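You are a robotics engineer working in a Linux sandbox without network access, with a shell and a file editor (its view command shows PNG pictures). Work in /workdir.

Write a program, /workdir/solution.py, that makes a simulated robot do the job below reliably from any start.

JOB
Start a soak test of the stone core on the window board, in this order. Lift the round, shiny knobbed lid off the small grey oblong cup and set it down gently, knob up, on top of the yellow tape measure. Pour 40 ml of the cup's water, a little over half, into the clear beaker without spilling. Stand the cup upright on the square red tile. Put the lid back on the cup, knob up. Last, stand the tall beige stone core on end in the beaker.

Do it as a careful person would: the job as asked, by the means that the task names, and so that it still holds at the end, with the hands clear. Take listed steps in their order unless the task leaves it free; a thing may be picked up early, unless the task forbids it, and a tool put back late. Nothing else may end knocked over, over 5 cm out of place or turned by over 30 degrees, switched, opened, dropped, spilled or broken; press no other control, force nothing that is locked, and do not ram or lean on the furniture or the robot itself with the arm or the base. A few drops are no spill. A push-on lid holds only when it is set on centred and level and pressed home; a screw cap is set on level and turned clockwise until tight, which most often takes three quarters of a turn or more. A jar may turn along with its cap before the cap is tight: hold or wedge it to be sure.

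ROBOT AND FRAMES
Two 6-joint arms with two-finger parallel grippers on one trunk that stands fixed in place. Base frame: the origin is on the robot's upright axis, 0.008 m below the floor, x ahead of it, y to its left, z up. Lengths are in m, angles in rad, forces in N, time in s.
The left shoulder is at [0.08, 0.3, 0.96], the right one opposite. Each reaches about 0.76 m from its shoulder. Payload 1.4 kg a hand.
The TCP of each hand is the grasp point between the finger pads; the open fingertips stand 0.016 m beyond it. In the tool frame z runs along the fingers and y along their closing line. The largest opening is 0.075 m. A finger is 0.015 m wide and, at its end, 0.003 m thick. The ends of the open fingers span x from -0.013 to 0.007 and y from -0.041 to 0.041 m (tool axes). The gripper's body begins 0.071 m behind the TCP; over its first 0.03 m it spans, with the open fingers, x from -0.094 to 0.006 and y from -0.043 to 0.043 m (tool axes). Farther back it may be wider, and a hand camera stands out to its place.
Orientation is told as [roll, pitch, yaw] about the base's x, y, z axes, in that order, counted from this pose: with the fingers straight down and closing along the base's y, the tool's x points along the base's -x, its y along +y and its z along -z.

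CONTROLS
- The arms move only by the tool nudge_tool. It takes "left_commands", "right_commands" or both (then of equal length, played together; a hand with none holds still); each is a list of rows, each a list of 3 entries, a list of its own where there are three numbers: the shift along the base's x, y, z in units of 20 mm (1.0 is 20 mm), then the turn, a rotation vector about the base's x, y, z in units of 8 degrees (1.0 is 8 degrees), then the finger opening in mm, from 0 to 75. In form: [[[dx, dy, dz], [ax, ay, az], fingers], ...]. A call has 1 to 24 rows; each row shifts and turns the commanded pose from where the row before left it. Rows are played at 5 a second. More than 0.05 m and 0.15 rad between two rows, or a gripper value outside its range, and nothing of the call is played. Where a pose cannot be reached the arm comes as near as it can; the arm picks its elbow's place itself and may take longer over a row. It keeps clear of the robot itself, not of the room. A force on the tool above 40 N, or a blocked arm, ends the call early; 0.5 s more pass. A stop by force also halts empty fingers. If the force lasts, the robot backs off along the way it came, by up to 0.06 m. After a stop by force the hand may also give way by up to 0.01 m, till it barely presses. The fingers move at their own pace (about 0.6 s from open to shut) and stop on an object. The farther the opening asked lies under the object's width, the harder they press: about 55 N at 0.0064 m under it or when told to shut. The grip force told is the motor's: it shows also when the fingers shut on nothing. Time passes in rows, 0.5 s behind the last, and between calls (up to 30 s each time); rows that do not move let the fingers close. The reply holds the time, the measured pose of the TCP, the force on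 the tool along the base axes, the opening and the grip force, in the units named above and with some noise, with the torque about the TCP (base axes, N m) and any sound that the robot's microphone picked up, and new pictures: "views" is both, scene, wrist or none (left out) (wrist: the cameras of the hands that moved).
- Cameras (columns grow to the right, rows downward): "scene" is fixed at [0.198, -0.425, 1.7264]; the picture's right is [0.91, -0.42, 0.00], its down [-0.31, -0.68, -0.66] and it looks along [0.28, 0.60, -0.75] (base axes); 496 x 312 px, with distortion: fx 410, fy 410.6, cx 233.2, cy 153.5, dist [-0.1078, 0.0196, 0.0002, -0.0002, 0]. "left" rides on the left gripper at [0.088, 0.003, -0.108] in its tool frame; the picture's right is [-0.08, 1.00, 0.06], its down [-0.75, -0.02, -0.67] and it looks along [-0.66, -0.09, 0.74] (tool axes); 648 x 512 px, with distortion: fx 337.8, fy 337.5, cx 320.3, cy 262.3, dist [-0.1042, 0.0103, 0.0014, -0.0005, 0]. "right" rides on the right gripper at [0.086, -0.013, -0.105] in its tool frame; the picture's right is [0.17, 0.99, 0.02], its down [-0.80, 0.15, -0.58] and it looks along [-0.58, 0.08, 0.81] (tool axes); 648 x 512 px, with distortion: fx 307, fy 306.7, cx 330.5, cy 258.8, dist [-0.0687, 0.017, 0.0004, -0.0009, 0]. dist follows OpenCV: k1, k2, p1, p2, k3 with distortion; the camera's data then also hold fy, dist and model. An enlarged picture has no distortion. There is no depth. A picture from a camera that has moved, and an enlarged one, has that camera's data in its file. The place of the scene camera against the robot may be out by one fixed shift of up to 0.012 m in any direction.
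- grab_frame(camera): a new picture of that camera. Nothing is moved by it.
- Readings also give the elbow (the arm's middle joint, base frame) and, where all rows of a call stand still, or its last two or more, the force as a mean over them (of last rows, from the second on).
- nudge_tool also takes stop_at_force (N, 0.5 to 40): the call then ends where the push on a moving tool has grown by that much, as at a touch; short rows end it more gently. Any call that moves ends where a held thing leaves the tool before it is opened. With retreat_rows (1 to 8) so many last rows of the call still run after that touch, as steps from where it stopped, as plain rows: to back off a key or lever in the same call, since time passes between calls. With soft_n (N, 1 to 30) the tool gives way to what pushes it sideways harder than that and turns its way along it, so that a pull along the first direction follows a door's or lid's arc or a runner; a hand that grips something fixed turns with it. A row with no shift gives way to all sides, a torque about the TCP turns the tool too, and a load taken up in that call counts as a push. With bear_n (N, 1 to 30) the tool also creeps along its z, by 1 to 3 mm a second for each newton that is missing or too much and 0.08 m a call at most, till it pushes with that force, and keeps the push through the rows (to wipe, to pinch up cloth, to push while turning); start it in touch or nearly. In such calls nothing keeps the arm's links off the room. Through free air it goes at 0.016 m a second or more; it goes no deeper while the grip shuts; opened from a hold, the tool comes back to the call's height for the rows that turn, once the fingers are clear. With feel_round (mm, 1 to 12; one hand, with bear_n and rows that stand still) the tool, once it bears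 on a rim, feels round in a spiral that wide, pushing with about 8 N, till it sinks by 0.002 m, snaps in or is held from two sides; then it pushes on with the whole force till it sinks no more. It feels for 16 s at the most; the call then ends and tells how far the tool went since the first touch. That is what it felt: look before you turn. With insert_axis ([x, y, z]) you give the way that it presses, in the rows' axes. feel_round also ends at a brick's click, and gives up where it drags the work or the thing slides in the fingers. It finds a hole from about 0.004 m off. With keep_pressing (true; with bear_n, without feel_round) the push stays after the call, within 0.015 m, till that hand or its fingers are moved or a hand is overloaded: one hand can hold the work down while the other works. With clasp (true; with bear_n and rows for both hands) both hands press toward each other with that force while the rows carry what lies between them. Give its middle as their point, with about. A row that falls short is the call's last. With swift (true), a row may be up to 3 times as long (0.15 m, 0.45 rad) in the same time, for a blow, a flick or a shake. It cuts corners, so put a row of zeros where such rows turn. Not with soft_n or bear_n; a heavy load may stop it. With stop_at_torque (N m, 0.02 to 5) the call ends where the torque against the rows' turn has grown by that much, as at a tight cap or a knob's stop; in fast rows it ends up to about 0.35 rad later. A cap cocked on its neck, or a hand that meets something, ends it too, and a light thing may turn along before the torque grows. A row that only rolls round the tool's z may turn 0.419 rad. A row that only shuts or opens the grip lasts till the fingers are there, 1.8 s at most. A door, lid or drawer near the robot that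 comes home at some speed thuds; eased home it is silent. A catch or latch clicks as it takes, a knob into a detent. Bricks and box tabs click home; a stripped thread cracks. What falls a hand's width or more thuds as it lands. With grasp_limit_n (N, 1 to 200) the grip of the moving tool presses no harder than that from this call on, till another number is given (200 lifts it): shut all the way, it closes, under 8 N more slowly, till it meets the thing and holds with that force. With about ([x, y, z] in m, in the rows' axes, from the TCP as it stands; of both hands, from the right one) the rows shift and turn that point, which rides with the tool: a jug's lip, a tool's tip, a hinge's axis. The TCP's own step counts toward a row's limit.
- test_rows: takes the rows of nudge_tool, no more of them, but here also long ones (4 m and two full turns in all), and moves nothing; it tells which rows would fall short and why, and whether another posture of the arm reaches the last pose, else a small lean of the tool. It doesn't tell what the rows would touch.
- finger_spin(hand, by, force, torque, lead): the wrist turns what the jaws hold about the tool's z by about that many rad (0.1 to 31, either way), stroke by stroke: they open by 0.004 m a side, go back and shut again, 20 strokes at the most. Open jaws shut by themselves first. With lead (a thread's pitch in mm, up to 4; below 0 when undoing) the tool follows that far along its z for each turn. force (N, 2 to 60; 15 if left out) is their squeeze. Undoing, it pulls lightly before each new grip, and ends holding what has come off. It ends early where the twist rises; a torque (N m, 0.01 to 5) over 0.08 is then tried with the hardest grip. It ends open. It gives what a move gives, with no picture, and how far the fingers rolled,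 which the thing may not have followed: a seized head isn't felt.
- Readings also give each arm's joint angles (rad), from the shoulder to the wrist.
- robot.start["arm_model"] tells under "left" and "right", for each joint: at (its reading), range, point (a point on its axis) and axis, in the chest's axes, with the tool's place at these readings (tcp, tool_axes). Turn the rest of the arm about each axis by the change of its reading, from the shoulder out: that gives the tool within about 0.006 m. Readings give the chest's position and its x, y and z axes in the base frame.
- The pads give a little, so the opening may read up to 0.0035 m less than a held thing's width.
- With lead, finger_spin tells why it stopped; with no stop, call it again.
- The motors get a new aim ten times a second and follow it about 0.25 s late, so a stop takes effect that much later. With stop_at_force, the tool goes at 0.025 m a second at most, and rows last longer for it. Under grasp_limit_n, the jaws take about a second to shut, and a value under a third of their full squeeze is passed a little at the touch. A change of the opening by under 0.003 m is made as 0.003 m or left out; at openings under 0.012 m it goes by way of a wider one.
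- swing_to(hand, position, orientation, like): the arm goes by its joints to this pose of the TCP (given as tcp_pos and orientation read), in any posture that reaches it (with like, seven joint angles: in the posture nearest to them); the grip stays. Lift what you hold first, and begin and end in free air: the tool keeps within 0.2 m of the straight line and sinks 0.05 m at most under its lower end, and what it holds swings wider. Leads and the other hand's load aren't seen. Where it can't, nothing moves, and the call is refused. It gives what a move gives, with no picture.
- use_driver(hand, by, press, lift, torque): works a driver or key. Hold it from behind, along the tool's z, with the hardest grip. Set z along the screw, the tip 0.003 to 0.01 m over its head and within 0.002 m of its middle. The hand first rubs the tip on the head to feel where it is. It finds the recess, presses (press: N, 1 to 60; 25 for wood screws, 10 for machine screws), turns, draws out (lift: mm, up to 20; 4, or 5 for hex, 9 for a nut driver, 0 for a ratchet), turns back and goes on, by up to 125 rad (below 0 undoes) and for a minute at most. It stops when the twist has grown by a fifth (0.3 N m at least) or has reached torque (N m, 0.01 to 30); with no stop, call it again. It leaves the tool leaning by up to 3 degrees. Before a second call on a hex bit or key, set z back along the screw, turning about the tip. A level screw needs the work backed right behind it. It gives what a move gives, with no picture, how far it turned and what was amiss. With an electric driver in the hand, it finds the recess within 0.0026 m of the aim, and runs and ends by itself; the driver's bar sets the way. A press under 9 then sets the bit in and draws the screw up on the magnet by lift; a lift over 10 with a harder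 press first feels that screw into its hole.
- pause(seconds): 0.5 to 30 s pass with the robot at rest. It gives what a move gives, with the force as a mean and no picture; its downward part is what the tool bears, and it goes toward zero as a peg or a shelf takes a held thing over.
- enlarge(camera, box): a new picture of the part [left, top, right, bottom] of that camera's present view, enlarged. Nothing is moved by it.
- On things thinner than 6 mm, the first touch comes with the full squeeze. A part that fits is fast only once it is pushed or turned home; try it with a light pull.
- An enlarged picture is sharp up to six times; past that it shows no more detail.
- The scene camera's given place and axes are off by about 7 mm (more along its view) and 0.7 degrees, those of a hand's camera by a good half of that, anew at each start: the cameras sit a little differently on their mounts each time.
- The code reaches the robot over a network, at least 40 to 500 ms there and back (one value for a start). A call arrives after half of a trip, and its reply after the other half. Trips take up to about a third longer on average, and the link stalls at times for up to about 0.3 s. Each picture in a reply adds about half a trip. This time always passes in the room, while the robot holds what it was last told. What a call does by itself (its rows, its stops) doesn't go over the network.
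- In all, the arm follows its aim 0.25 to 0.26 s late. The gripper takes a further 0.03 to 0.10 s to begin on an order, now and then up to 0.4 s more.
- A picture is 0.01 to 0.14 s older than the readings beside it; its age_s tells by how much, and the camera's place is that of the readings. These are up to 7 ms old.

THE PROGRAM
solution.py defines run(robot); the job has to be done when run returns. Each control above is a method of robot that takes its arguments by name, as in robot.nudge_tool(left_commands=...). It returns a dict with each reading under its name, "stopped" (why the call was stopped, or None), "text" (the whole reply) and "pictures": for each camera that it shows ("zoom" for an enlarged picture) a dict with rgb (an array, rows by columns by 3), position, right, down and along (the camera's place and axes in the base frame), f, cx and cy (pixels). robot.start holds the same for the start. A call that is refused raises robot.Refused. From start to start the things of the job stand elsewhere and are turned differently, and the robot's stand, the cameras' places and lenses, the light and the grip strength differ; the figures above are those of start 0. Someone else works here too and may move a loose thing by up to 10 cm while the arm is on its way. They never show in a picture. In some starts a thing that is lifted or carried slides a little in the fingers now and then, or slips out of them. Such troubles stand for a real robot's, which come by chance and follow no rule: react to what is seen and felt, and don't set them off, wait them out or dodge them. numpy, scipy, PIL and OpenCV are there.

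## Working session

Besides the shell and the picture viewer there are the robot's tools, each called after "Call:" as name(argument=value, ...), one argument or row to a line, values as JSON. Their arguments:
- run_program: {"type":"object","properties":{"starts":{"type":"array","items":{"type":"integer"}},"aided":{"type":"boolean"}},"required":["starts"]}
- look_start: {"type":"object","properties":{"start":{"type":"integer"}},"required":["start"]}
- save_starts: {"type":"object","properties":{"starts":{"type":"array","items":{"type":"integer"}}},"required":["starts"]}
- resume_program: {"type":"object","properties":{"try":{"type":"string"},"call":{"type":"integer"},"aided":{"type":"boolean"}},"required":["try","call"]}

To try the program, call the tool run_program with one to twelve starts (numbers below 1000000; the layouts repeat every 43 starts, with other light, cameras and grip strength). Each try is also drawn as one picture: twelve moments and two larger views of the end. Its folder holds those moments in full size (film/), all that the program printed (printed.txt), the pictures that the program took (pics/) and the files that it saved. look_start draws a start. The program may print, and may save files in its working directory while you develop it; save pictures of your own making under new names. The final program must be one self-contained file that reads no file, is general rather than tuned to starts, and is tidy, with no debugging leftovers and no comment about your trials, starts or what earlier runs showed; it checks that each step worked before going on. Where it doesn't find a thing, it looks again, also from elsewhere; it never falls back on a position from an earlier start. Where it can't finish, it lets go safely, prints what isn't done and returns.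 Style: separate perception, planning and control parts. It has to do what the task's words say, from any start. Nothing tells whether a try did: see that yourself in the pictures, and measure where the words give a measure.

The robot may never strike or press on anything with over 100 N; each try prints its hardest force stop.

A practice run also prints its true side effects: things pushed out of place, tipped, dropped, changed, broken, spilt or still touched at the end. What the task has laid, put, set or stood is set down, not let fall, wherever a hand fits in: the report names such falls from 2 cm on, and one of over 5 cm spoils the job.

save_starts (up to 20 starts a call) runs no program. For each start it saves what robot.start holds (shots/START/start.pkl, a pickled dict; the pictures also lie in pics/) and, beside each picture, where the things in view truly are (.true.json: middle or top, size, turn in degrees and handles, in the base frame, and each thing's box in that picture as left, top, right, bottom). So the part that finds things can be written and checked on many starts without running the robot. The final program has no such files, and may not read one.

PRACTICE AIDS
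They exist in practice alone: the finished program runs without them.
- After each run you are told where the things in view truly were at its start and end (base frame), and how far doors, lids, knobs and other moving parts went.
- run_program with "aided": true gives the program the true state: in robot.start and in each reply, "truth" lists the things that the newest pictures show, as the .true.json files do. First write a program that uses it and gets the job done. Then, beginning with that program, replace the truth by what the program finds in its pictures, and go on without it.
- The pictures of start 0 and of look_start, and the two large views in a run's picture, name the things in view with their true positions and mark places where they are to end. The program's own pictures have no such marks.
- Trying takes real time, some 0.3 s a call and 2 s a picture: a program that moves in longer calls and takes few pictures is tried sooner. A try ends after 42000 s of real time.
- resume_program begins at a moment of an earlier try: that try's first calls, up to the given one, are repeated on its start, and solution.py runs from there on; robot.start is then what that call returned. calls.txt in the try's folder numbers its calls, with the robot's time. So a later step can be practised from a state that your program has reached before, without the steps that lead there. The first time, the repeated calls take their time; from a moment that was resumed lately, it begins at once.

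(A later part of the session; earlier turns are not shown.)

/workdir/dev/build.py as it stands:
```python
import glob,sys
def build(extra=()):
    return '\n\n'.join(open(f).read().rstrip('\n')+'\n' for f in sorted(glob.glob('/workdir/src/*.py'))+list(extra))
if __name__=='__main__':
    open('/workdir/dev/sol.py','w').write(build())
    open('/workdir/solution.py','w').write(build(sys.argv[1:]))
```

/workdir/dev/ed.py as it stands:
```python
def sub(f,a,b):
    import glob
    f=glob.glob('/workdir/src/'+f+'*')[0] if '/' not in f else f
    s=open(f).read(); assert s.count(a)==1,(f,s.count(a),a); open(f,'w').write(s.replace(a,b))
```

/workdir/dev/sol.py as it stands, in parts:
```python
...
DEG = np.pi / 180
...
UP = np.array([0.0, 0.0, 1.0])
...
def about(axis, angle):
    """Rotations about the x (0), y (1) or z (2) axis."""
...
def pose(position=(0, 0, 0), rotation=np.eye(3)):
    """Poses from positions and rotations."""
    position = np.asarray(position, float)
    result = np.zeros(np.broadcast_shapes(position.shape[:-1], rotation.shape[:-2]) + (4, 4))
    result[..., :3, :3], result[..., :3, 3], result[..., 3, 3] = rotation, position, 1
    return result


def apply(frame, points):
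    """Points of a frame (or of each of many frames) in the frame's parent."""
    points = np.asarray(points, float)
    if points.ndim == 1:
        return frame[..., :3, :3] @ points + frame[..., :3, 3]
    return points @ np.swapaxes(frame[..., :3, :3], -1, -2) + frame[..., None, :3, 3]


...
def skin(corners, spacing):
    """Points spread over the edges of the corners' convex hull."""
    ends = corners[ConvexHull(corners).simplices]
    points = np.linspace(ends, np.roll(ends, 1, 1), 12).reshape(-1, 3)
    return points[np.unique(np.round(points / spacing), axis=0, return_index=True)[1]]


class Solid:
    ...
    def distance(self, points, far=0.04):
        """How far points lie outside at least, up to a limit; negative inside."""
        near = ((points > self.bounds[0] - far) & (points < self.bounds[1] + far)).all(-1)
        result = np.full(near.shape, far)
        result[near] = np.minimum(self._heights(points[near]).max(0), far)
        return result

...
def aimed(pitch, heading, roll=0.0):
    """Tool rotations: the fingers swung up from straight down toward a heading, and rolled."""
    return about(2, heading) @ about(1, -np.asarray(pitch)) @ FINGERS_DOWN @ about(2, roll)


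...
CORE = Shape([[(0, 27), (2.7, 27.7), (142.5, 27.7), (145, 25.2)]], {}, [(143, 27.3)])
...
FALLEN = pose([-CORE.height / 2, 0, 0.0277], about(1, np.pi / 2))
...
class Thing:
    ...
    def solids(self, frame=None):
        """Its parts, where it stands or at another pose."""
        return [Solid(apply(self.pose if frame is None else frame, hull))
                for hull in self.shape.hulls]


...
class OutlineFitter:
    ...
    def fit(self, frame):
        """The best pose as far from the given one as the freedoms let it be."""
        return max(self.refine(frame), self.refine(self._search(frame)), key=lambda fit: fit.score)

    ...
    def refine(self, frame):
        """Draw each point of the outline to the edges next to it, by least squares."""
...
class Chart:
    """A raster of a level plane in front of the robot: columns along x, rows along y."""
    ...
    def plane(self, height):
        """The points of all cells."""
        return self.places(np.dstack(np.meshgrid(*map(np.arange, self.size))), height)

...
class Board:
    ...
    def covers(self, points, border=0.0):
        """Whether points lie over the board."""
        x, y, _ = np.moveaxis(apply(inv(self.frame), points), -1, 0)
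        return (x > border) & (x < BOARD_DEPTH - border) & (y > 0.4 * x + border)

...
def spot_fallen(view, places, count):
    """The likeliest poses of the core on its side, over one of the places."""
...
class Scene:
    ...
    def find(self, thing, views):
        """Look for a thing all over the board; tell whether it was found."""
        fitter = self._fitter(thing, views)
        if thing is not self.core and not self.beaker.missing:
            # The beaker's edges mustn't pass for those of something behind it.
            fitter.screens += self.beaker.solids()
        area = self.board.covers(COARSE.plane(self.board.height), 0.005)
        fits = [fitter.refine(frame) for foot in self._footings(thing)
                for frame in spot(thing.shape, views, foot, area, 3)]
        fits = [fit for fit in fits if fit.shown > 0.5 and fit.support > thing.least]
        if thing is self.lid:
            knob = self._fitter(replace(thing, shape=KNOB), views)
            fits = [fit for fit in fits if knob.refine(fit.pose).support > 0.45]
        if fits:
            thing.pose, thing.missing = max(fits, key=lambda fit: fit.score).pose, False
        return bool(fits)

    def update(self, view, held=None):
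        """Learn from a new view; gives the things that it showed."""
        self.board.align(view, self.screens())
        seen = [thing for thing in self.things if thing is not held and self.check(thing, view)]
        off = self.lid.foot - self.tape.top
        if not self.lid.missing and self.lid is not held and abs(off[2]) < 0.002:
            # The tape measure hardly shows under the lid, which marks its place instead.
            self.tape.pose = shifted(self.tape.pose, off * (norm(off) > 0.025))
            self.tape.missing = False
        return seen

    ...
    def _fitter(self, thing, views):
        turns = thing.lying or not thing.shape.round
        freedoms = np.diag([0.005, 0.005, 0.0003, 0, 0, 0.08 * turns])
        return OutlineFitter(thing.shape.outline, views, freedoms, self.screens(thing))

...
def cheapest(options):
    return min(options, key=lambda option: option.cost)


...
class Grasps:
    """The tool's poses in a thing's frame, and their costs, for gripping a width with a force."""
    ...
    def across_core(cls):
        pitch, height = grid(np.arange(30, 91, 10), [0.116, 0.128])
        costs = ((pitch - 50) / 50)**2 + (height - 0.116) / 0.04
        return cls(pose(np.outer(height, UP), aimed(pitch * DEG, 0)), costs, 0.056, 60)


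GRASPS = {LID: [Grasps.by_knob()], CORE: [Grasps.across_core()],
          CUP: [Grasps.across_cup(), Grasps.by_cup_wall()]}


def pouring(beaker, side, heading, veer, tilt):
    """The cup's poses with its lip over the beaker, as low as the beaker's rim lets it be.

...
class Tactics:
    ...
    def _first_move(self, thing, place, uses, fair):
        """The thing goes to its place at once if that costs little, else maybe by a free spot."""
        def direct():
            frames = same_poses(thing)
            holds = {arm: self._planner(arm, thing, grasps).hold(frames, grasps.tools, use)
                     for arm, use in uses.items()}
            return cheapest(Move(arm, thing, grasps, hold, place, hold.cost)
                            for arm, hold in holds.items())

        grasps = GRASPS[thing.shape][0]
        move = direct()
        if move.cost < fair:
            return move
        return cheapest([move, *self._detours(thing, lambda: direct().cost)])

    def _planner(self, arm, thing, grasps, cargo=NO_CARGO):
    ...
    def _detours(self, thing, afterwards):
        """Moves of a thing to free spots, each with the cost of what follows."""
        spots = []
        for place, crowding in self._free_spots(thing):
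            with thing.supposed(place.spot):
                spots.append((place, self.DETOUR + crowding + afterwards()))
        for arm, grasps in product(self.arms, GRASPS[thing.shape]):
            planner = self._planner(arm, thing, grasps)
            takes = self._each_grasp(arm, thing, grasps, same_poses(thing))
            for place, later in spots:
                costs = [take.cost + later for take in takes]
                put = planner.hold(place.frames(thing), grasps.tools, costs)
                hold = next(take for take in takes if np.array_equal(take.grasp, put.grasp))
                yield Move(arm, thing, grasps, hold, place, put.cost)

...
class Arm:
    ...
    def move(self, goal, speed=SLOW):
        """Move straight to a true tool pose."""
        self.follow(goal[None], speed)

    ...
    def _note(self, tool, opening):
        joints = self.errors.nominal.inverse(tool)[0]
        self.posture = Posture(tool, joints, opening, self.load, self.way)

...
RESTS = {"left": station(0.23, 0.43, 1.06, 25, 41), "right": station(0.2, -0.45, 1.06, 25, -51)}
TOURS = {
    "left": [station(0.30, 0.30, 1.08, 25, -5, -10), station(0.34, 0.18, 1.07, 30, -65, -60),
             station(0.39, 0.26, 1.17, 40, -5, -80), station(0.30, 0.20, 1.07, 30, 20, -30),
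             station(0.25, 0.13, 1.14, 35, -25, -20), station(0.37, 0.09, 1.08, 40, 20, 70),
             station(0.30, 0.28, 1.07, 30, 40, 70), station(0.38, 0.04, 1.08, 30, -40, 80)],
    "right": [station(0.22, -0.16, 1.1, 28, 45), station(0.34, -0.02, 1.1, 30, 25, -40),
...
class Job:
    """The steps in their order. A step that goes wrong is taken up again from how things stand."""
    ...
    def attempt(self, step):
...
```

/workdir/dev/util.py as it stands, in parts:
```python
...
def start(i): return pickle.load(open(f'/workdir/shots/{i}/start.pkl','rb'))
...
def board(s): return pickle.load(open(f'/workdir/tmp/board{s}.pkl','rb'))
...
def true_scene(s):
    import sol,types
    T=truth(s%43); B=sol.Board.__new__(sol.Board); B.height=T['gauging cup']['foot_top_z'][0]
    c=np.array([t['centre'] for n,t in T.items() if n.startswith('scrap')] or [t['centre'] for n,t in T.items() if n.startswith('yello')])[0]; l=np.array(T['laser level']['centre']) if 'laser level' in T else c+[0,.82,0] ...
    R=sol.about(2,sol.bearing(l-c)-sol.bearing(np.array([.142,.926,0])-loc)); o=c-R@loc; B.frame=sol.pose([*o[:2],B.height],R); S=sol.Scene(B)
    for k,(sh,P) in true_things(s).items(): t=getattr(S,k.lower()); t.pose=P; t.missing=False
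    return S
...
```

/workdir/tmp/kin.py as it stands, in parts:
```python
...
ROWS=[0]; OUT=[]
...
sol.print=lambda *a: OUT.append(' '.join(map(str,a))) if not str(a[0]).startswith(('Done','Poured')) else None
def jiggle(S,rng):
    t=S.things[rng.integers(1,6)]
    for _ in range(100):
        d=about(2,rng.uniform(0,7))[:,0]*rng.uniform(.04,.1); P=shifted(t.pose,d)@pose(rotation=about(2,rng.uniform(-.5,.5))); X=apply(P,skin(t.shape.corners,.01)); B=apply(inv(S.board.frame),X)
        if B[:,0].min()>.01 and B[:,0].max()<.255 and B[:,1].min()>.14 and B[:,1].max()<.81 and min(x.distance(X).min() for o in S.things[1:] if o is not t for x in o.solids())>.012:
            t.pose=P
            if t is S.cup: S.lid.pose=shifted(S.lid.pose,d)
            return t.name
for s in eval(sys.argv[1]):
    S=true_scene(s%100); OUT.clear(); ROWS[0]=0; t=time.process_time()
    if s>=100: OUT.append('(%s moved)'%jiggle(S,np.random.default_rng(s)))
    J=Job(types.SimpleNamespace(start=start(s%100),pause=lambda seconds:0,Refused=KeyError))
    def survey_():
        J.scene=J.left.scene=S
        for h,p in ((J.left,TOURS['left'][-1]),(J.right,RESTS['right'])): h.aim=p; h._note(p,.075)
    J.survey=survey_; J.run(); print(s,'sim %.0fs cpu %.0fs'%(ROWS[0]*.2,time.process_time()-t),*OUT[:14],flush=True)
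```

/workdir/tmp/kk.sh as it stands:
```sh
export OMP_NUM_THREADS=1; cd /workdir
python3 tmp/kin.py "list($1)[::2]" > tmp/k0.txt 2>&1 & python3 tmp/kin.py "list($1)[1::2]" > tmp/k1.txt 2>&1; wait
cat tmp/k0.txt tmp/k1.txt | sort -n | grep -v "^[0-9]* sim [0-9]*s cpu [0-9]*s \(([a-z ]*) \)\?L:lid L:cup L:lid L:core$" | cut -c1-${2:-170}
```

```bash
cd /workdir && export OMP_NUM_THREADS=1; cat > tmp/e8.py <<'EOF'
import sys; sys.path.insert(0,'dev')
from ed import sub
sub('40','''            fits = [fit for fit in fits if knob.refine(fit.pose).support > 0.45]
''','''            fits = [fit for fit in fits if knob.refine(fit.pose).support > 0.45]
        if thing is self.core and not fits:
            fits = self._fallen_cores(views)
''')
sub('40','''    def update(self, view, held=None):''','''    def _fallen_cores(self, views):
        places = Chart(0.007).plane(self.board.height)
        frames = spot_fallen(views[-1], places[self.board.covers(places)], 12)
        fits = map(self._fitter(replace(self.core, pose=FALLEN), views).fit, frames)
        return [fit for fit in fits if fit.shown > 0.5 and fit.support > 0.8]

    def update(self, view, held=None):''')
sub('50','''        return cls(pose(np.outer(height, UP), aimed(pitch * DEG, 0)), costs, 0.056, 60)

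''','''        return cls(pose(np.outer(height, UP), aimed(pitch * DEG, 0)), costs, 0.056, 60)

    @classmethod
    def by_core_middle(cls):
        """For standing the core up when it has fallen over."""
        pitch = np.arange(55, 106, 5)
        return cls(pose(0.075 * UP, aimed(pitch * DEG, 0)), ((pitch - 70) / 30)**2, 0.056, 60)

''')
sub('50','''        move = direct()
        if move.cost < fair:
            return move
        return cheapest([move, *self._detours(thing, lambda: direct().cost)])
''','''        moves = [] if thing.lying else [direct()]
        if not any(move.cost < fair for move in moves):
            moves += self._detours(thing, lambda: direct().cost)
        return cheapest(moves)
''')
sub('50','''        for arm, grasps in product(self.arms, GRASPS[thing.shape]):
''','''        choices = [Grasps.by_core_middle()] if thing.lying else GRASPS[thing.shape]
        for arm, grasps in product(self.arms, choices):
''')
s=open('tmp/kin.py').read()
i=s.index('def jiggle')
open('tmp/kin2.py','w').write(s[:i]+'''
for s in eval(sys.argv[1]):
    S=true_scene(s%33); OUT.clear(); ROWS[0]=0; t=time.process_time(); rng=np.random.default_rng(s)
    S.cup.pose=pose(S.tile.top); S.lid.pose=pose(S.cup.top)
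    while True:
        yaw=rng.uniform(-90,90); P=pose(S.core.foot+np.r_[rng.uniform(-.15,.15,2),0],about(2,yaw*DEG))@FALLEN; X=apply(P,skin(CORE.corners,.01)); B=apply(inv(S.board.frame),X)
        if B[:,0].min()>0 and B[:,0].max()<.255 and (B[:,1]-.45*B[:,0]).min()>0 and min(x.distance(X).min() for o in S.things if o is not S.core for x in o.solids())>.003: break
    S.core.pose=P; OUT.append('yaw %d at %s'%(yaw,np.int32(B.mean(0)[:2]*1000)))
    J=Job(types.SimpleNamespace(start=start(s%33),pause=lambda seconds:0,Refused=KeyError)); J.TRIES=2
    J.scene=J.left.scene=S
    for h,p in ((J.left,TOURS['left'][-1]),(J.right,RESTS['right'])): h.aim=p; h._note(p,.075)
    ok=J.attempt(J.core_in); print(s,ok,'cpu %.0fs'%(time.process_time()-t),*OUT[:5],flush=True)
''')
EOF
python3 tmp/e8.py; python3 dev/build.py dev/spy.py; sed 's/kin.py/kin2.py/g' tmp/kk.sh > tmp/kk2.sh; bash tmp/kk2.sh "range(40)" 120
```

```text
0 False cpu 3s yaw 20 at [130 348] Trouble: no hand can bring the core to its place Trouble: no hand can bring the core 
1 True cpu 1s yaw 80 at [129 201] L:core L:core
2 True cpu 1s yaw -56 at [ 92 214] R:core L:core
3 False cpu 3s yaw 14 at [102 202] Trouble: no hand can bring the core to its place Trouble: no hand can bring the core 
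4 False cpu 4s yaw 79 at [135 336] Trouble: no hand can bring the core to its place Trouble: no hand can bring the core 
5 False cpu 4s yaw -38 at [ 98 167] Trouble: no hand can bring the core to its place Trouble: no hand can bring the core
6 False cpu 3s yaw 6 at [173 164] Trouble: no hand can bring the core to its place Trouble: no hand can bring the core t
7 False cpu 3s yaw -49 at [166 313] Trouble: no hand can bring the core to its place Trouble: no hand can bring the core
8 False cpu 3s yaw -13 at [135 216] Trouble: no hand can bring the core to its place Trouble: no hand can bring the core
9 True cpu 1s yaw 66 at [170 202] R:core risk1.3(o8 11mm) L:core
10 True cpu 1s yaw 82 at [123 315] L:core L:core
11 False cpu 3s yaw 21 at [177 194] Trouble: no hand can bring the core to its place Trouble: no hand can bring the core
12 False cpu 3s yaw -57 at [188 230] Trouble: no hand can bring the core to its place Trouble: no hand can bring the cor
13 False cpu 3s yaw -75 at [173 321] Trouble: no hand can bring the core to its place Trouble: no hand can bring the cor
14 False cpu 3s yaw 59 at [177 330] Trouble: no hand can bring the core to its place Trouble: no hand can bring the core
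15 False cpu 3s yaw 39 at [143 231] Trouble: no hand can bring the core to its place Trouble: no hand can bring the core
16 False cpu 3s yaw 54 at [134 368] Trouble: no hand can bring the core to its place Trouble: no hand can bring the core
17 False cpu 3s yaw -23 at [111 270] Trouble: no hand can bring the core to its place Trouble: no hand can bring the cor
18 False cpu 3s yaw -67 at [171 309] Trouble: no hand can bring the core to its place Trouble: no hand can bring the cor
19 False cpu 1s yaw 7 at [ 88 179] R:core !limit -0.05 bring/put/move/follow [ 0.99  0.29  2.67 -1.58  0.76 -0.  ] Troub
20 False cpu 3s yaw -35 at [113 155] Trouble: no hand can bring the core to its place Trouble: no hand can bring the cor
21 False cpu 3s yaw 31 at [136 242] Trouble: no hand can bring the core to its place Trouble: no hand can bring the core
22 True cpu 1s yaw -56 at [ 82 184] R:core L:core
23 False cpu 3s yaw -53 at [122 286] Trouble: no hand can bring the core to its place Trouble: no hand can bring the cor
24 False cpu 3s yaw 18 at [ 88 225] Trouble: no hand can bring the core to its place Trouble: no hand can bring the core
25 False cpu 4s yaw -39 at [176 217] Trouble: no hand can bring the core to its place Trouble: no hand can bring the cor
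26 False cpu 4s yaw 24 at [ 96 224] Trouble: no hand can bring the core to its place Trouble: no hand can bring the core
27 False cpu 1s yaw 71 at [ 71 133] R:core Trouble: there is no clear way for the hand Trouble: the hand has no room to 
28 False cpu 4s yaw -84 at [ 38 157] Trouble: no hand can bring the core to its place Trouble: no hand can bring the cor
29 False cpu 3s yaw -80 at [199 323] Trouble: no hand can bring the core to its place Trouble: no hand can bring the cor
30 False cpu 4s yaw -47 at [184 170] Trouble: no hand can bring the core to its place Trouble: no hand can bring the cor
31 True cpu 1s yaw -35 at [132 335] R:core L:core
32 False cpu 4s yaw -7 at [158 191] Trouble: no hand can bring the core to its place Trouble: no hand can bring the core
33 False cpu 4s yaw 4 at [165 172] Trouble: no hand can bring the core to its place Trouble: no hand can bring the core 
34 False cpu 3s yaw 27 at [161 250] Trouble: no hand can bring the core to its place Trouble: no hand can bring the core
35 True cpu 2s yaw 80 at [ 98 131] R:core risk0.9(o12 17mm) L:core
36 False cpu 3s yaw -64 at [171 188] Trouble: no hand can bring the core to its place Trouble: no hand can bring the cor
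37 True cpu 2s yaw -78 at [ 61 202] R:core risk1.2(o9 22mm) L:core
38 False cpu 4s yaw -2 at [149 273] Trouble: no hand can bring the core to its place Trouble: no hand can bring the core
39 False cpu 4s yaw -40 at [146 177] Trouble: no hand can bring the core to its place Trouble: no hand can bring the cor
```

```bash
cd /workdir && wc -l src/*
```

```text
    39 src/00_head.py
   128 src/10_geometry.py
   166 src/20_robot.py
   175 src/25_things.py
   248 src/30_views.py
   223 src/35_board.py
   225 src/40_finding.py
   413 src/50_planning.py
   163 src/70_arm.py
   246 src/75_hand.py
   203 src/90_job.py
  2229 total
```

```bash
cd /workdir && cat src/50_planning* && cat tmp/kin2.py tmp/kk2.sh
```

```text
# ======================================================================================
# Planning
# ======================================================================================

SPINS = pose(rotation=about(2, np.arange(0, 360, 10) * DEG))
STAND_OFF, LIFT = 0.07, 0.025
NO_CARGO = np.zeros((0, 3))
# How far the water stands under the cup's lip before and after a pour, and how high over it
# when a very small pour and a whole dose are cut off.
FREEBOARD, LAST_HEADS = 0.005, (0.0027, 0.0038)


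def backed(tools, distance=STAND_OFF):
    """Tool poses drawn back along their fingers."""
    return shifted(tools, -distance * tools[..., :3, 2])


def cheapest(options):
    return min(options, key=lambda option: option.cost)


def same_poses(thing):
    """The poses in which a thing looks just as it stands."""
    return thing.pose @ SPINS[::1 if thing.shape.round else len(SPINS) // 2]


def turned_like(thing, frame):
    """Of the poses in which a thing looks as it stands, the one that is turned like a frame."""
    frames = same_poses(thing)
    return frames[(frames[:, :3, 0] @ frame[:3, 0]).argmax()]


def squared(grip, grasp):
    """A thing's pose in the tool frame, once the fingers have shut on it near a grasp."""
    off = grip @ grasp
    return pose(off[:3, 3] * [1, 0, 1], about(1, np.arctan2(-off[2, 0], off[0, 0]))) @ inv(grasp)


@dataclass
class Grasps:
    """The tool's poses in a thing's frame, and their costs, for gripping a width with a force."""
    tools: np.ndarray
    costs: np.ndarray
    width: float
    force: float

    @property
    def opening(self):
        """How wide the fingers open for them."""
        return self.width + 0.014

    @classmethod
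    def by_knob(cls):
        pitch = np.arange(20, 66, 5)
        tools = backed(pose(0.022 * UP, aimed(pitch * DEG, 0)), 0.009)
        return cls(tools, ((pitch - 35) / 20)**2, 0.019, 40)

    @classmethod
    def across_cup(cls):
        pitch, offset, height = grid(np.arange(10, 71, 10), [-0.02, -0.003, 0.014], [0.056, 0.064])
        lever = offset - (0.071 - height) * np.tan(pitch * DEG)
        costs = ((pitch - 40) / 50)**2 + (lever / 0.025)**2 + 50 * (height - 0.056)
        return cls(pose(np.c_[offset, 0 * offset, height], aimed(pitch * DEG, 0)), costs, 0.06, 45)

    @classmethod
    def by_cup_wall(cls):
        """For moving the cup out of a place where the hand has no room around it."""
        pitch, heading, end = grid([30, 40, 50], [0, np.pi], [0, 1])
        walls = pose(rotation=about(2, end * np.pi / 2)) @ pose(
            [0, 0.0282, 0.068] + np.outer(end, [0, 0.02, 0]), about(0, -HOLLOW.SLOPE))
        tools = walls @ pose(rotation=aimed(pitch * DEG, heading))
        return cls(tools, 4 + ((pitch - 35) / 30)**2, 0.003, 45)

    @classmethod
    def across_core(cls):
        pitch, height = grid(np.arange(30, 91, 10), [0.116, 0.128])
        costs = ((pitch - 50) / 50)**2 + (height - 0.116) / 0.04
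        return cls(pose(np.outer(height, UP), aimed(pitch * DEG, 0)), costs, 0.056, 60)

    @classmethod
    def by_core_middle(cls):
        """For standing the core up when it has fallen over."""
        pitch = np.arange(55, 106, 5)
        return cls(pose(0.075 * UP, aimed(pitch * DEG, 0)), ((pitch - 70) / 30)**2, 0.056, 60)


GRASPS = {LID: [Grasps.by_knob()], CORE: [Grasps.across_core()],
          CUP: [Grasps.across_cup(), Grasps.by_cup_wall()]}


def pouring(beaker, side, heading, veer, tilt):
    """The cup's poses with its lip over the beaker, as low as the beaker's rim lets it be.

    It is tilted toward a side of its own, which points to a heading; that veers as it tilts.
    """
    side, heading, tilt = np.broadcast_arrays(side, heading + veer * (1 - tilt), tilt)
    rotation = about(2, heading) @ about(1, tilt) @ about(2, -side)
    lip = HOLLOW.rim[(about(2, side)[..., 0] @ HOLLOW.rim.T).argmax(-1)]
    frames = pose(beaker.top + 0.007 * about(2, heading)[..., 0], rotation) @ pose(-lip)
    points = apply(frames, np.linspace(lip, lip * [0.93, 0.88, 0], 12, axis=-2)) - beaker.top
    outside = np.maximum(norm(points[..., :2], axis=-1) - 0.045, 0)
    return shifted(frames, UP * (0.009 - (points[..., 2] + outside).min(-1, keepdims=True)))


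def pouring_tilts(volume, keep, side):
    """The cup's tilt in each row of a pour: from the brink to full flow, a while there, back."""
    ready, done = (HOLLOW.tilt_for(water, side, -FREEBOARD) for water in (volume, keep))
    flowing = HOLLOW.tilt_for(keep, side, np.interp(volume - keep, (0, DOSE), LAST_HEADS))
    return np.interp(range(25), [0, 12, 20, 24], [ready, flowing, flowing, done])


@dataclass
class Hold:
    """A thing's pose, the tool's pose in the thing's frame, and what that choice costs."""
    frame: np.ndarray
    grasp: np.ndarray
    cost: float


class Planner:
    """Weighs poses and ways for a hand and its cargo, among all but the thing that it handles."""

    def __init__(self, arm, scene, thing, opening, cargo=NO_CARGO):
        self.linkage, self.blocks = arm.errors.linkage, arm.blocks
        self.board, self.laden = scene.board, len(cargo) > 0
        column = self.linkage.base + np.r_[ring(-0.3, 0.06, count=12), ring(0.1, 0.06, count=12)]
        other_arm = AT_REST * [1, -np.sign(self.linkage.base[1]), 1]
        self.obstacles = [*scene.obstacles(thing), *map(Solid, (other_arm, DECK, column))]
        stalk = np.linspace(arm.mount[:3, 3], MOTOR.mean(0), 5)
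        self.points = np.vstack([*both_fingers(np.r_[FINGER, skin(FINGER, 0.03)], opening),
                                 skin(PALM, 0.04), MOTOR, stalk, apply(arm.mount, CAMERA), cargo])
        self.radii = np.r_[np.zeros(len(self.points) + len(KNUCKLE)), [ARM_RADIUS] * 4]

    def _clearance(self, tools, joints):
        _, places, axes = self.linkage.forward(joints)
        _, elbow, wrist, swivel = np.moveaxis(places, -2, 0)
        x, y = axes[..., 4, :], axes[..., 3, :]
        knuckle = apply(pose(swivel, np.stack([x, y, np.cross(x, y)], -1)), KNUCKLE)
        links = np.stack([swivel, wrist, (3 * wrist + elbow) / 4, (wrist + elbow) / 2], -2)
        points = np.float32(np.concatenate([apply(tools, self.points), knuckle, links], -2))
        return np.stack([(solid.distance(points, 0.08) - self.radii).min(-1)
                         for solid in self.obstacles], -1)

    def _overhangs(self, tools):
        """Whether the cargo would miss the board if it fell."""
        return self.laden & ~self.board.covers(tools[..., :3, 3], 0.04)

    def _blocked(self, joints):
        """How often the arm was held up near each path."""
        return sum((norm(joints - block, axis=-1) < 0.25).any(-1) for block in self.blocks)

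    def costs(self, paths, extra=0.0, most=12):
        """What each path costs in closeness to joint limits and obstacles; inf if it won't do.

        Only the most promising paths are tested for obstacles, more only if none of these do.
        """
        joints, spare = self.linkage.inverse(paths)
        spare = spare.min(-1)
        strain = np.where(spare > 0.02, extra + (0.08 / np.maximum(spare, 0.02))**2, np.inf)
        strain += 0.1 * (joints[..., 4:]**2).sum(-1).mean(-1) + 5 * self._blocked(joints)
        costs, order = np.full(len(paths), np.inf), np.argsort(strain)[:np.isfinite(strain).sum()]
        for first in range(0, len(order), most):
            some = order[first:first + most]
            if strain[some[0]] > costs.min() - 0.5 * first / most:
                break
            room = self._clearance(paths[some], joints[some]).min(-2)
            crowding = ((0.016 / np.maximum(room, 0.004))**2 - 0.16).sum(-1)
            costs[some] = np.where(room.min(-1) > 0.004, strain[some] + crowding, np.inf)
        return costs

    def allows(self, path):
        """Whether a path is just about within reach and clear."""
        joints, spare = self.linkage.inverse(path)
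        return spare.min() > 0 and self._clearance(path, joints).min() > 0.001

    def hold(self, frames, choices, extra=0.0, rise=LIFT):
        """The best of a thing's poses and of its grasps, for taking it up or setting it down."""
        tools = (frames[:, None] @ choices).reshape(-1, 4, 4)
        stations = [backed(tools), backed(tools, STAND_OFF / 2), tools, shifted(tools, UP * rise)]
        costs = self.costs(np.stack(stations, 1), np.tile(extra, len(frames)))
        frame, grasp = divmod(costs.argmin(), len(choices))
        return Hold(frames[frame], choices[grasp], costs.min())

    def pour(self, beaker, grasp):
        """The side, heading and veer for pouring with a grasp, and the cost."""
        ways = np.column_stack(grid(np.array([-58, -45, -32, 32, 45, 58]) * DEG,
                                    np.arange(0, 360, 20) * DEG, [-0.7, 0, 0.7]))
        frames = pouring(beaker, *ways.T[..., None], np.array([0, 20, 35, 45, 55, 69]) * DEG)
        costs = self.costs(frames @ grasp, abs(abs(ways[:, 0]) - 45 * DEG))
        return ways[costs.argmin()], costs.min()

    def route(self, start, goal):
        """A clear path: direct, or lifted, drawn in and turned into line with the arm."""
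        reach = max(norm((end[:3, 3] - self.linkage.base)[:2]) for end in (start, goal))
        radii = {0.17, *(max(reach - pull, 0.21) for pull in (0, 0.05, 0.12, 0.22, 1))}
        paths = np.array([self._detour(start, goal, *how) for how in product(
            (-1, 0, 0.03, 0.06, 0.1, 0.15), radii, (0, 0.7))])
        steps = norm(np.diff(paths[..., :3, 3], axis=1, prepend=paths[:, :1, :3, 3]), axis=2)
        joints, spares = self.linkage.inverse(paths)
        efforts = ((steps * (1 + self._overhangs(paths))).sum(1) + self._blocked(joints)
                   + 0.05 * abs(np.diff(joints, axis=1)).sum((1, 2)))
        efforts[spares.min(1) < min(0.02, *spares[0, [0, -1]]) - 0.01] = np.inf
        best, least = None, np.inf
        for k in np.argsort(efforts):
            if efforts[k] >= least:
                break
            room = self._clearance(paths[k], joints[k])
            cost = efforts[k] + self._risk(room, steps[k].cumsum()[:, None])
            if cost < least:
                best, least = paths[k], cost
        if best is None:
            raise Trouble("there is no clear way for the hand")
        return best

    def _detour(self, start, goal, lift, radius, ease):
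        def drawn_in(end):
            out = (end[:3, 3] - base) * [1, 1, 0]
            shift = UP * max(height - end[2, 3], 0) + out * min(radius / norm(out) - 1, 0)
            return nudged(end, np.r_[shift, UP * ease * np.arcsin(end[:3, 1] @ out / norm(out))])

        base, height = self.linkage.base, max(start[2, 3], goal[2, 3]) + lift
        first, second = drawn_in(start), drawn_in(goal)
        return np.vstack([line(start, first, count=8), arc(first, second, base),
                          line(second, goal, count=8)])

    @staticmethod
    def _risk(room, run):
        """A path has to have room, less so near its ends if these are tight."""
        wanted = np.minimum(np.minimum(room[0] + run / 5, room[-1] + (run[-1] - run) / 5), 0.027)
        if (room < np.minimum(np.minimum(room[0], room[-1]) - 0.004, 0.005)).any():
            return np.inf
        return (np.maximum(wanted - room, 0).max(0)**2).sum() / 0.02**2

    def outlook(self, tools, shown, near):
        """Of poses that show these shares of something, a good one close to a pose."""
        away = step_between(near, tools)
        extra = (8 * norm(away[:, :3], axis=1) + norm(away[:, 3:], axis=1) + self._overhangs(tools)
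                 + np.interp(shown, [0.3, 0.6, 1], [15, 1.6, 0], left=np.inf))
        costs = self.costs(tools[:, None], extra / 3)
        if np.isinf(costs.min()):
            raise NoOutlook("there is no place to look from")
        return tools[costs.argmin()]


def viewpoints(arm, target, laden):
    """Tool poses with a target before the camera; a laden hand tilts no more than it has to."""
    headings = bearing(target - arm.errors.linkage.base) + np.arange(-45, 46, 15) * DEG
    if laden:
        rotation = arm.aim[:3, :3] @ about(1, max(115 * DEG - lean(arm.aim), 0))
        rotations = about(2, headings + np.pi / 2 - bearing(rotation[:, 1])) @ rotation
    else:
        rotations = aimed(*grid(np.arange(10, 51, 8) * DEG, headings[1::2]))
    spots = grid([0.07, 0.04, 0.01, -0.03], np.linspace(-0.1, 0.1, 5), np.arange(0.03, 0.32, 0.04))
    return (pose(target, rotations)[:, None] @ pose(-np.column_stack(spots))).reshape(-1, 4, 4)


@dataclass
class Place:
    """Where a thing is to stand: on a base, or without one at a spot of the board."""
    base: Thing = None
    spot: np.ndarray = None
    inside: bool = False

    @property
    def point(self):
        if self.base is None:
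            return self.spot[:3, 3]
        return self.base.foot + BEAKER_FLOOR * UP if self.inside else self.base.top

    @property
    def rise(self):
        """How high over it a thing has to arrive."""
        return 0.11 if self.inside else LIFT

    def holds(self, thing):
        """Whether a thing stands there, well within the edges of the base."""
        if self.base is None:
            return norm(thing.foot - self.point) < 0.02
        off = abs((thing.foot - self.point) @ self.base.pose[:3, :3])
        leeways = {CUP: (0.008, 0.0045), TILE: (0.02, 0.02), BEAKER: (0.025, 0.025)}
        leeway = leeways.get(self.base.shape, (0.011, 0.011))
        return not thing.missing and (off < (*leeway, 0.006)).all()

    def frames(self, thing):
        """The poses that a thing may have there."""
        if self.base is None:
            return same_poses(replace(thing, pose=self.spot))
        return pose(self.point) @ SPINS


@dataclass
class Move:
    """An arm takes a thing with a hold, which is one of some grasps, to bring it to a place."""
    arm: object
    thing: Thing
    grasps: Grasps
    hold: Hold
    place: Place
    cost: float


class Tactics:
    """Chooses the arm and the grasp for a task, and a move that makes way for it if need be."""

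    SECOND_ARM, DETOUR = 1.0, 3.0

    def __init__(self, scene, arms):
        self.scene, self.arms = scene, arms

    def next_move(self, thing, place, pour=False):
        """The move that brings a thing to a place, or the one that has to come before it."""
        core = self.scene.core
        uses = {arm: self._uses(arm, thing, place, pour) + k * self.SECOND_ARM
                for k, arm in enumerate(self.arms)}
        fair = min(costs.min() for costs in uses.values()) + self.DETOUR + 1
        best = self._first_move(thing, place, uses, fair)
        if best.cost > fair + self.DETOUR and thing is not core:
            with core.supposed(shifted(core.pose, -UP)):
                freed = self._first_move(thing, place, uses, fair)

            def afterwards():
                planner, hold = self._planner(freed.arm, thing, freed.grasps), freed.hold
                if norm(core.foot - freed.place.point) < 0.1:
                    return np.inf
                return freed.cost + planner.hold(hold.frame[None], hold.grasp[None]).cost

            if freed.cost + self.DETOUR < best.cost:
                best = cheapest([best, *self._detours(core, afterwards)])
        if np.isinf(best.cost):
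            raise NoPlan(f"no hand can bring the {thing.name} to its place")
        return best

    def parking(self, hand):
        """A free spot close by where a hand can set down what it holds."""
        def cost(place, crowding):
            hold = planner.hold(place.frames(thing), inv(hand.grip)[None])
            return hold.cost + crowding + 10 * norm(place.point - thing.foot)

        thing = hand.held
        planner = self._planner(hand, thing, hand.grasps)
        spots = self._free_spots(thing)
        if not spots:
            raise Trouble(f"there is no free spot for the {thing.name}")
        return min(spots, key=lambda spot: cost(*spot))[0]

    def _first_move(self, thing, place, uses, fair):
        """The thing goes to its place at once if that costs little, else maybe by a free spot."""
        def direct():
            frames = same_poses(thing)
            holds = {arm: self._planner(arm, thing, grasps).hold(frames, grasps.tools, use)
                     for arm, use in uses.items()}
            return cheapest(Move(arm, thing, grasps, hold, place, hold.cost)
                            for arm, hold in holds.items())

        grasps = GRASPS[thing.shape][0]
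        moves = [] if thing.lying else [direct()]
        if not any(move.cost < fair for move in moves):
            moves += self._detours(thing, lambda: direct().cost)
        return cheapest(moves)

    def _planner(self, arm, thing, grasps, cargo=NO_CARGO):
        return Planner(arm, self.scene, thing, grasps.opening, cargo)

    def _each_grasp(self, arm, thing, grasps, frames, rise=LIFT):
        planner = self._planner(arm, thing, grasps)
        return [planner.hold(frames, tool[None], cost, rise)
                for tool, cost in zip(grasps.tools, grasps.costs)]

    def _uses(self, arm, thing, place, pour):
        """What each grasp costs once the thing is in the hand."""
        grasps = GRASPS[thing.shape][0]
        holds = self._each_grasp(arm, thing, grasps, place.frames(thing), place.rise)
        for hold in holds:
            if pour and np.isfinite(hold.cost):
                cargo = apply(inv(hold.grasp), thing.shape.skin)
                planner = self._planner(arm, thing, grasps, cargo)
                hold.cost += planner.pour(self.scene.beaker, hold.grasp)[1]
        return np.array([hold.cost for hold in holds])

    def _detours(self, thing, afterwards):
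        """Moves of a thing to free spots, each with the cost of what follows."""
        spots = []
        for place, crowding in self._free_spots(thing):
            with thing.supposed(place.spot):
                spots.append((place, self.DETOUR + crowding + afterwards()))
        choices = [Grasps.by_core_middle()] if thing.lying else GRASPS[thing.shape]
        for arm, grasps in product(self.arms, choices):
            planner = self._planner(arm, thing, grasps)
            takes = self._each_grasp(arm, thing, grasps, same_poses(thing))
            for place, later in spots:
                costs = [take.cost + later for take in takes]
                put = planner.hold(place.frames(thing), grasps.tools, costs)
                hold = next(take for take in takes if np.array_equal(take.grasp, put.grasp))
                yield Move(arm, thing, grasps, hold, place, put.cost)

    def _free_spots(self, thing):
        """Places on the bare board between the job's things, and how crowded each one is."""
        board = self.scene.board
        ends = [apply(inv(board.frame), each.foot)[1] for each in self.scene.things]
        own = np.clip(apply(inv(board.frame), thing.foot), [0.07, 0, 0], [0.2, 1, 0])
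        others = grid(np.arange(0.07, 0.22, 0.02), np.arange(min(ends) + 0.05, max(ends), 0.02), 0)
        points = apply(board.frame, np.r_[[own], np.column_stack(others)])
        radius = norm(thing.shape.corners[:, :2], axis=1).max()
        room = np.min([solid.distance(points + 0.015 * UP, 0.12)
                       for solid in self.scene.obstacles(thing)[1:]], 0) - radius
        free = (room > 0.012) & board.covers(points, 0.055)
        chosen = [0] if free[0] else []
        for k in np.argsort(-room + 0.05 * norm(points - thing.foot, axis=1)):
            if free[k] and all(norm(points[k] - points[j]) > 0.05 for j in chosen):
                chosen.append(k)
        headings = bearing(points - np.mean([arm.errors.linkage.base for arm in self.arms], 0))
        return [(Place(spot=pose(points[k], about(2, headings[k] + yaw))), (0.02 / room[k])**2)
                for k in chosen[:14] for yaw in ([0] if thing.shape.round else [-0.6, 0, 0.6])]
"""kinematic simulation of the whole job with true poses"""
import sys,time,types; sys.path.insert(0,'/workdir/dev')
from util import *; import sol; from sol import *
ROWS=[0]; OUT=[]
def _send(self,c,**k):
    j,sp=self.errors.nominal.inverse(c); ROWS[0]+=len(c)+4
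    if sp.min()<-.03: OUT.append('!limit %.2f %s %s'%(sp.min(),'/'.join(f.name for f in __import__('traceback').extract_stack()[-6:-2]),j[sp.argmin()].round(2)))
    self._note(self.aim,self.opening or W[0]); self.command=c[-1]
W=[0]; Arm._send=_send; ArmErrors.true_tool=lambda s,p:p.tool
def pic(self):
    v=copy(self.view); v.posture=self.posture; v.given=self.aim@self.mount; v.place(); self.view=v; ROWS[0]+=4; return v
Arm.picture=pic; Arm.close_up=lambda s,p:None; sol.seat=lambda v,t,g:g; sol.calibrate_mount=lambda v:None; Board.align=lambda *a:True
def mw(v,c): return (74*ML if J.water.full is None else 34*ML),.8
sol.gauge=mw
def chk(self,t,v):
    s=max([x[2] for x in self._fitter(t,[v])._sightings(t.pose)] or [0]); SH[t.name]=s
    if s>.5: t.missing=False
    return s>.3
SH={}; Scene.check=chk
tk=Hand.take
def take(self,m): W[0]=m.grasps.width; OUT.append(self.side[0].upper()+':'+m.thing.name+'*'*(W[0]<.01)); tk(self,m)
Arm.weigh=lambda s:None
Hand.take=take
rk=Planner.route
def route(self,a,b):
    try: p=rk(self,a,b)
    except Trouble:
        pickle.dump((self,a,b),open('/workdir/tmp/route.pkl','wb')); raise
    run=np.r_[0,norm(np.diff(p[:,:3,3],axis=0),axis=1).cumsum()]; c=self._clearance(p,self.linkage.inverse(p)[0]); r=self._risk(c,run[:,None])
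    if r>.4: k=(np.minimum(c[0],c[-1])-c.min(0)).argmax(); OUT.append('risk%.1f(o%d %dmm)'%(r,k,1000*c.min(0)[k]))
    return p
Planner.route=route
sol.print=lambda *a: OUT.append(' '.join(map(str,a))) if not str(a[0]).startswith(('Done','Poured')) else None

for s in eval(sys.argv[1]):
    S=true_scene(s%33); OUT.clear(); ROWS[0]=0; t=time.process_time(); rng=np.random.default_rng(s)
    S.cup.pose=pose(S.tile.top); S.lid.pose=pose(S.cup.top)
    while True:
        yaw=rng.uniform(-90,90); P=pose(S.core.foot+np.r_[rng.uniform(-.15,.15,2),0],about(2,yaw*DEG))@FALLEN; X=apply(P,skin(CORE.corners,.01)); B=apply(inv(S.board.frame),X)
        if B[:,0].min()>0 and B[:,0].max()<.255 and (B[:,1]-.45*B[:,0]).min()>0 and min(x.distance(X).min() for o in S.things if o is not S.core for x in o.solids())>.003: break
    S.core.pose=P; OUT.append('yaw %d at %s'%(yaw,np.int32(B.mean(0)[:2]*1000)))
    J=Job(types.SimpleNamespace(start=start(s%33),pause=lambda seconds:0,Refused=KeyError)); J.TRIES=2
    J.scene=J.left.scene=S
    for h,p in ((J.left,TOURS['left'][-1]),(J.right,RESTS['right'])): h.aim=p; h._note(p,.075)
    ok=J.attempt(J.core_in); print(s,ok,'cpu %.0fs'%(time.process_time()-t),*OUT[:5],flush=True)
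export OMP_NUM_THREADS=1; cd /workdir
python3 tmp/kin2.py "list($1)[::2]" > tmp/k0.txt 2>&1 & python3 tmp/kin2.py "list($1)[1::2]" > tmp/k1.txt 2>&1; wait
cat tmp/k0.txt tmp/k1.txt | sort -n | grep -v "^[0-9]* sim [0-9]*s cpu [0-9]*s \(([a-z ]*) \)\?L:lid L:cup L:lid L:core$" | cut -c1-${2:-170}
```

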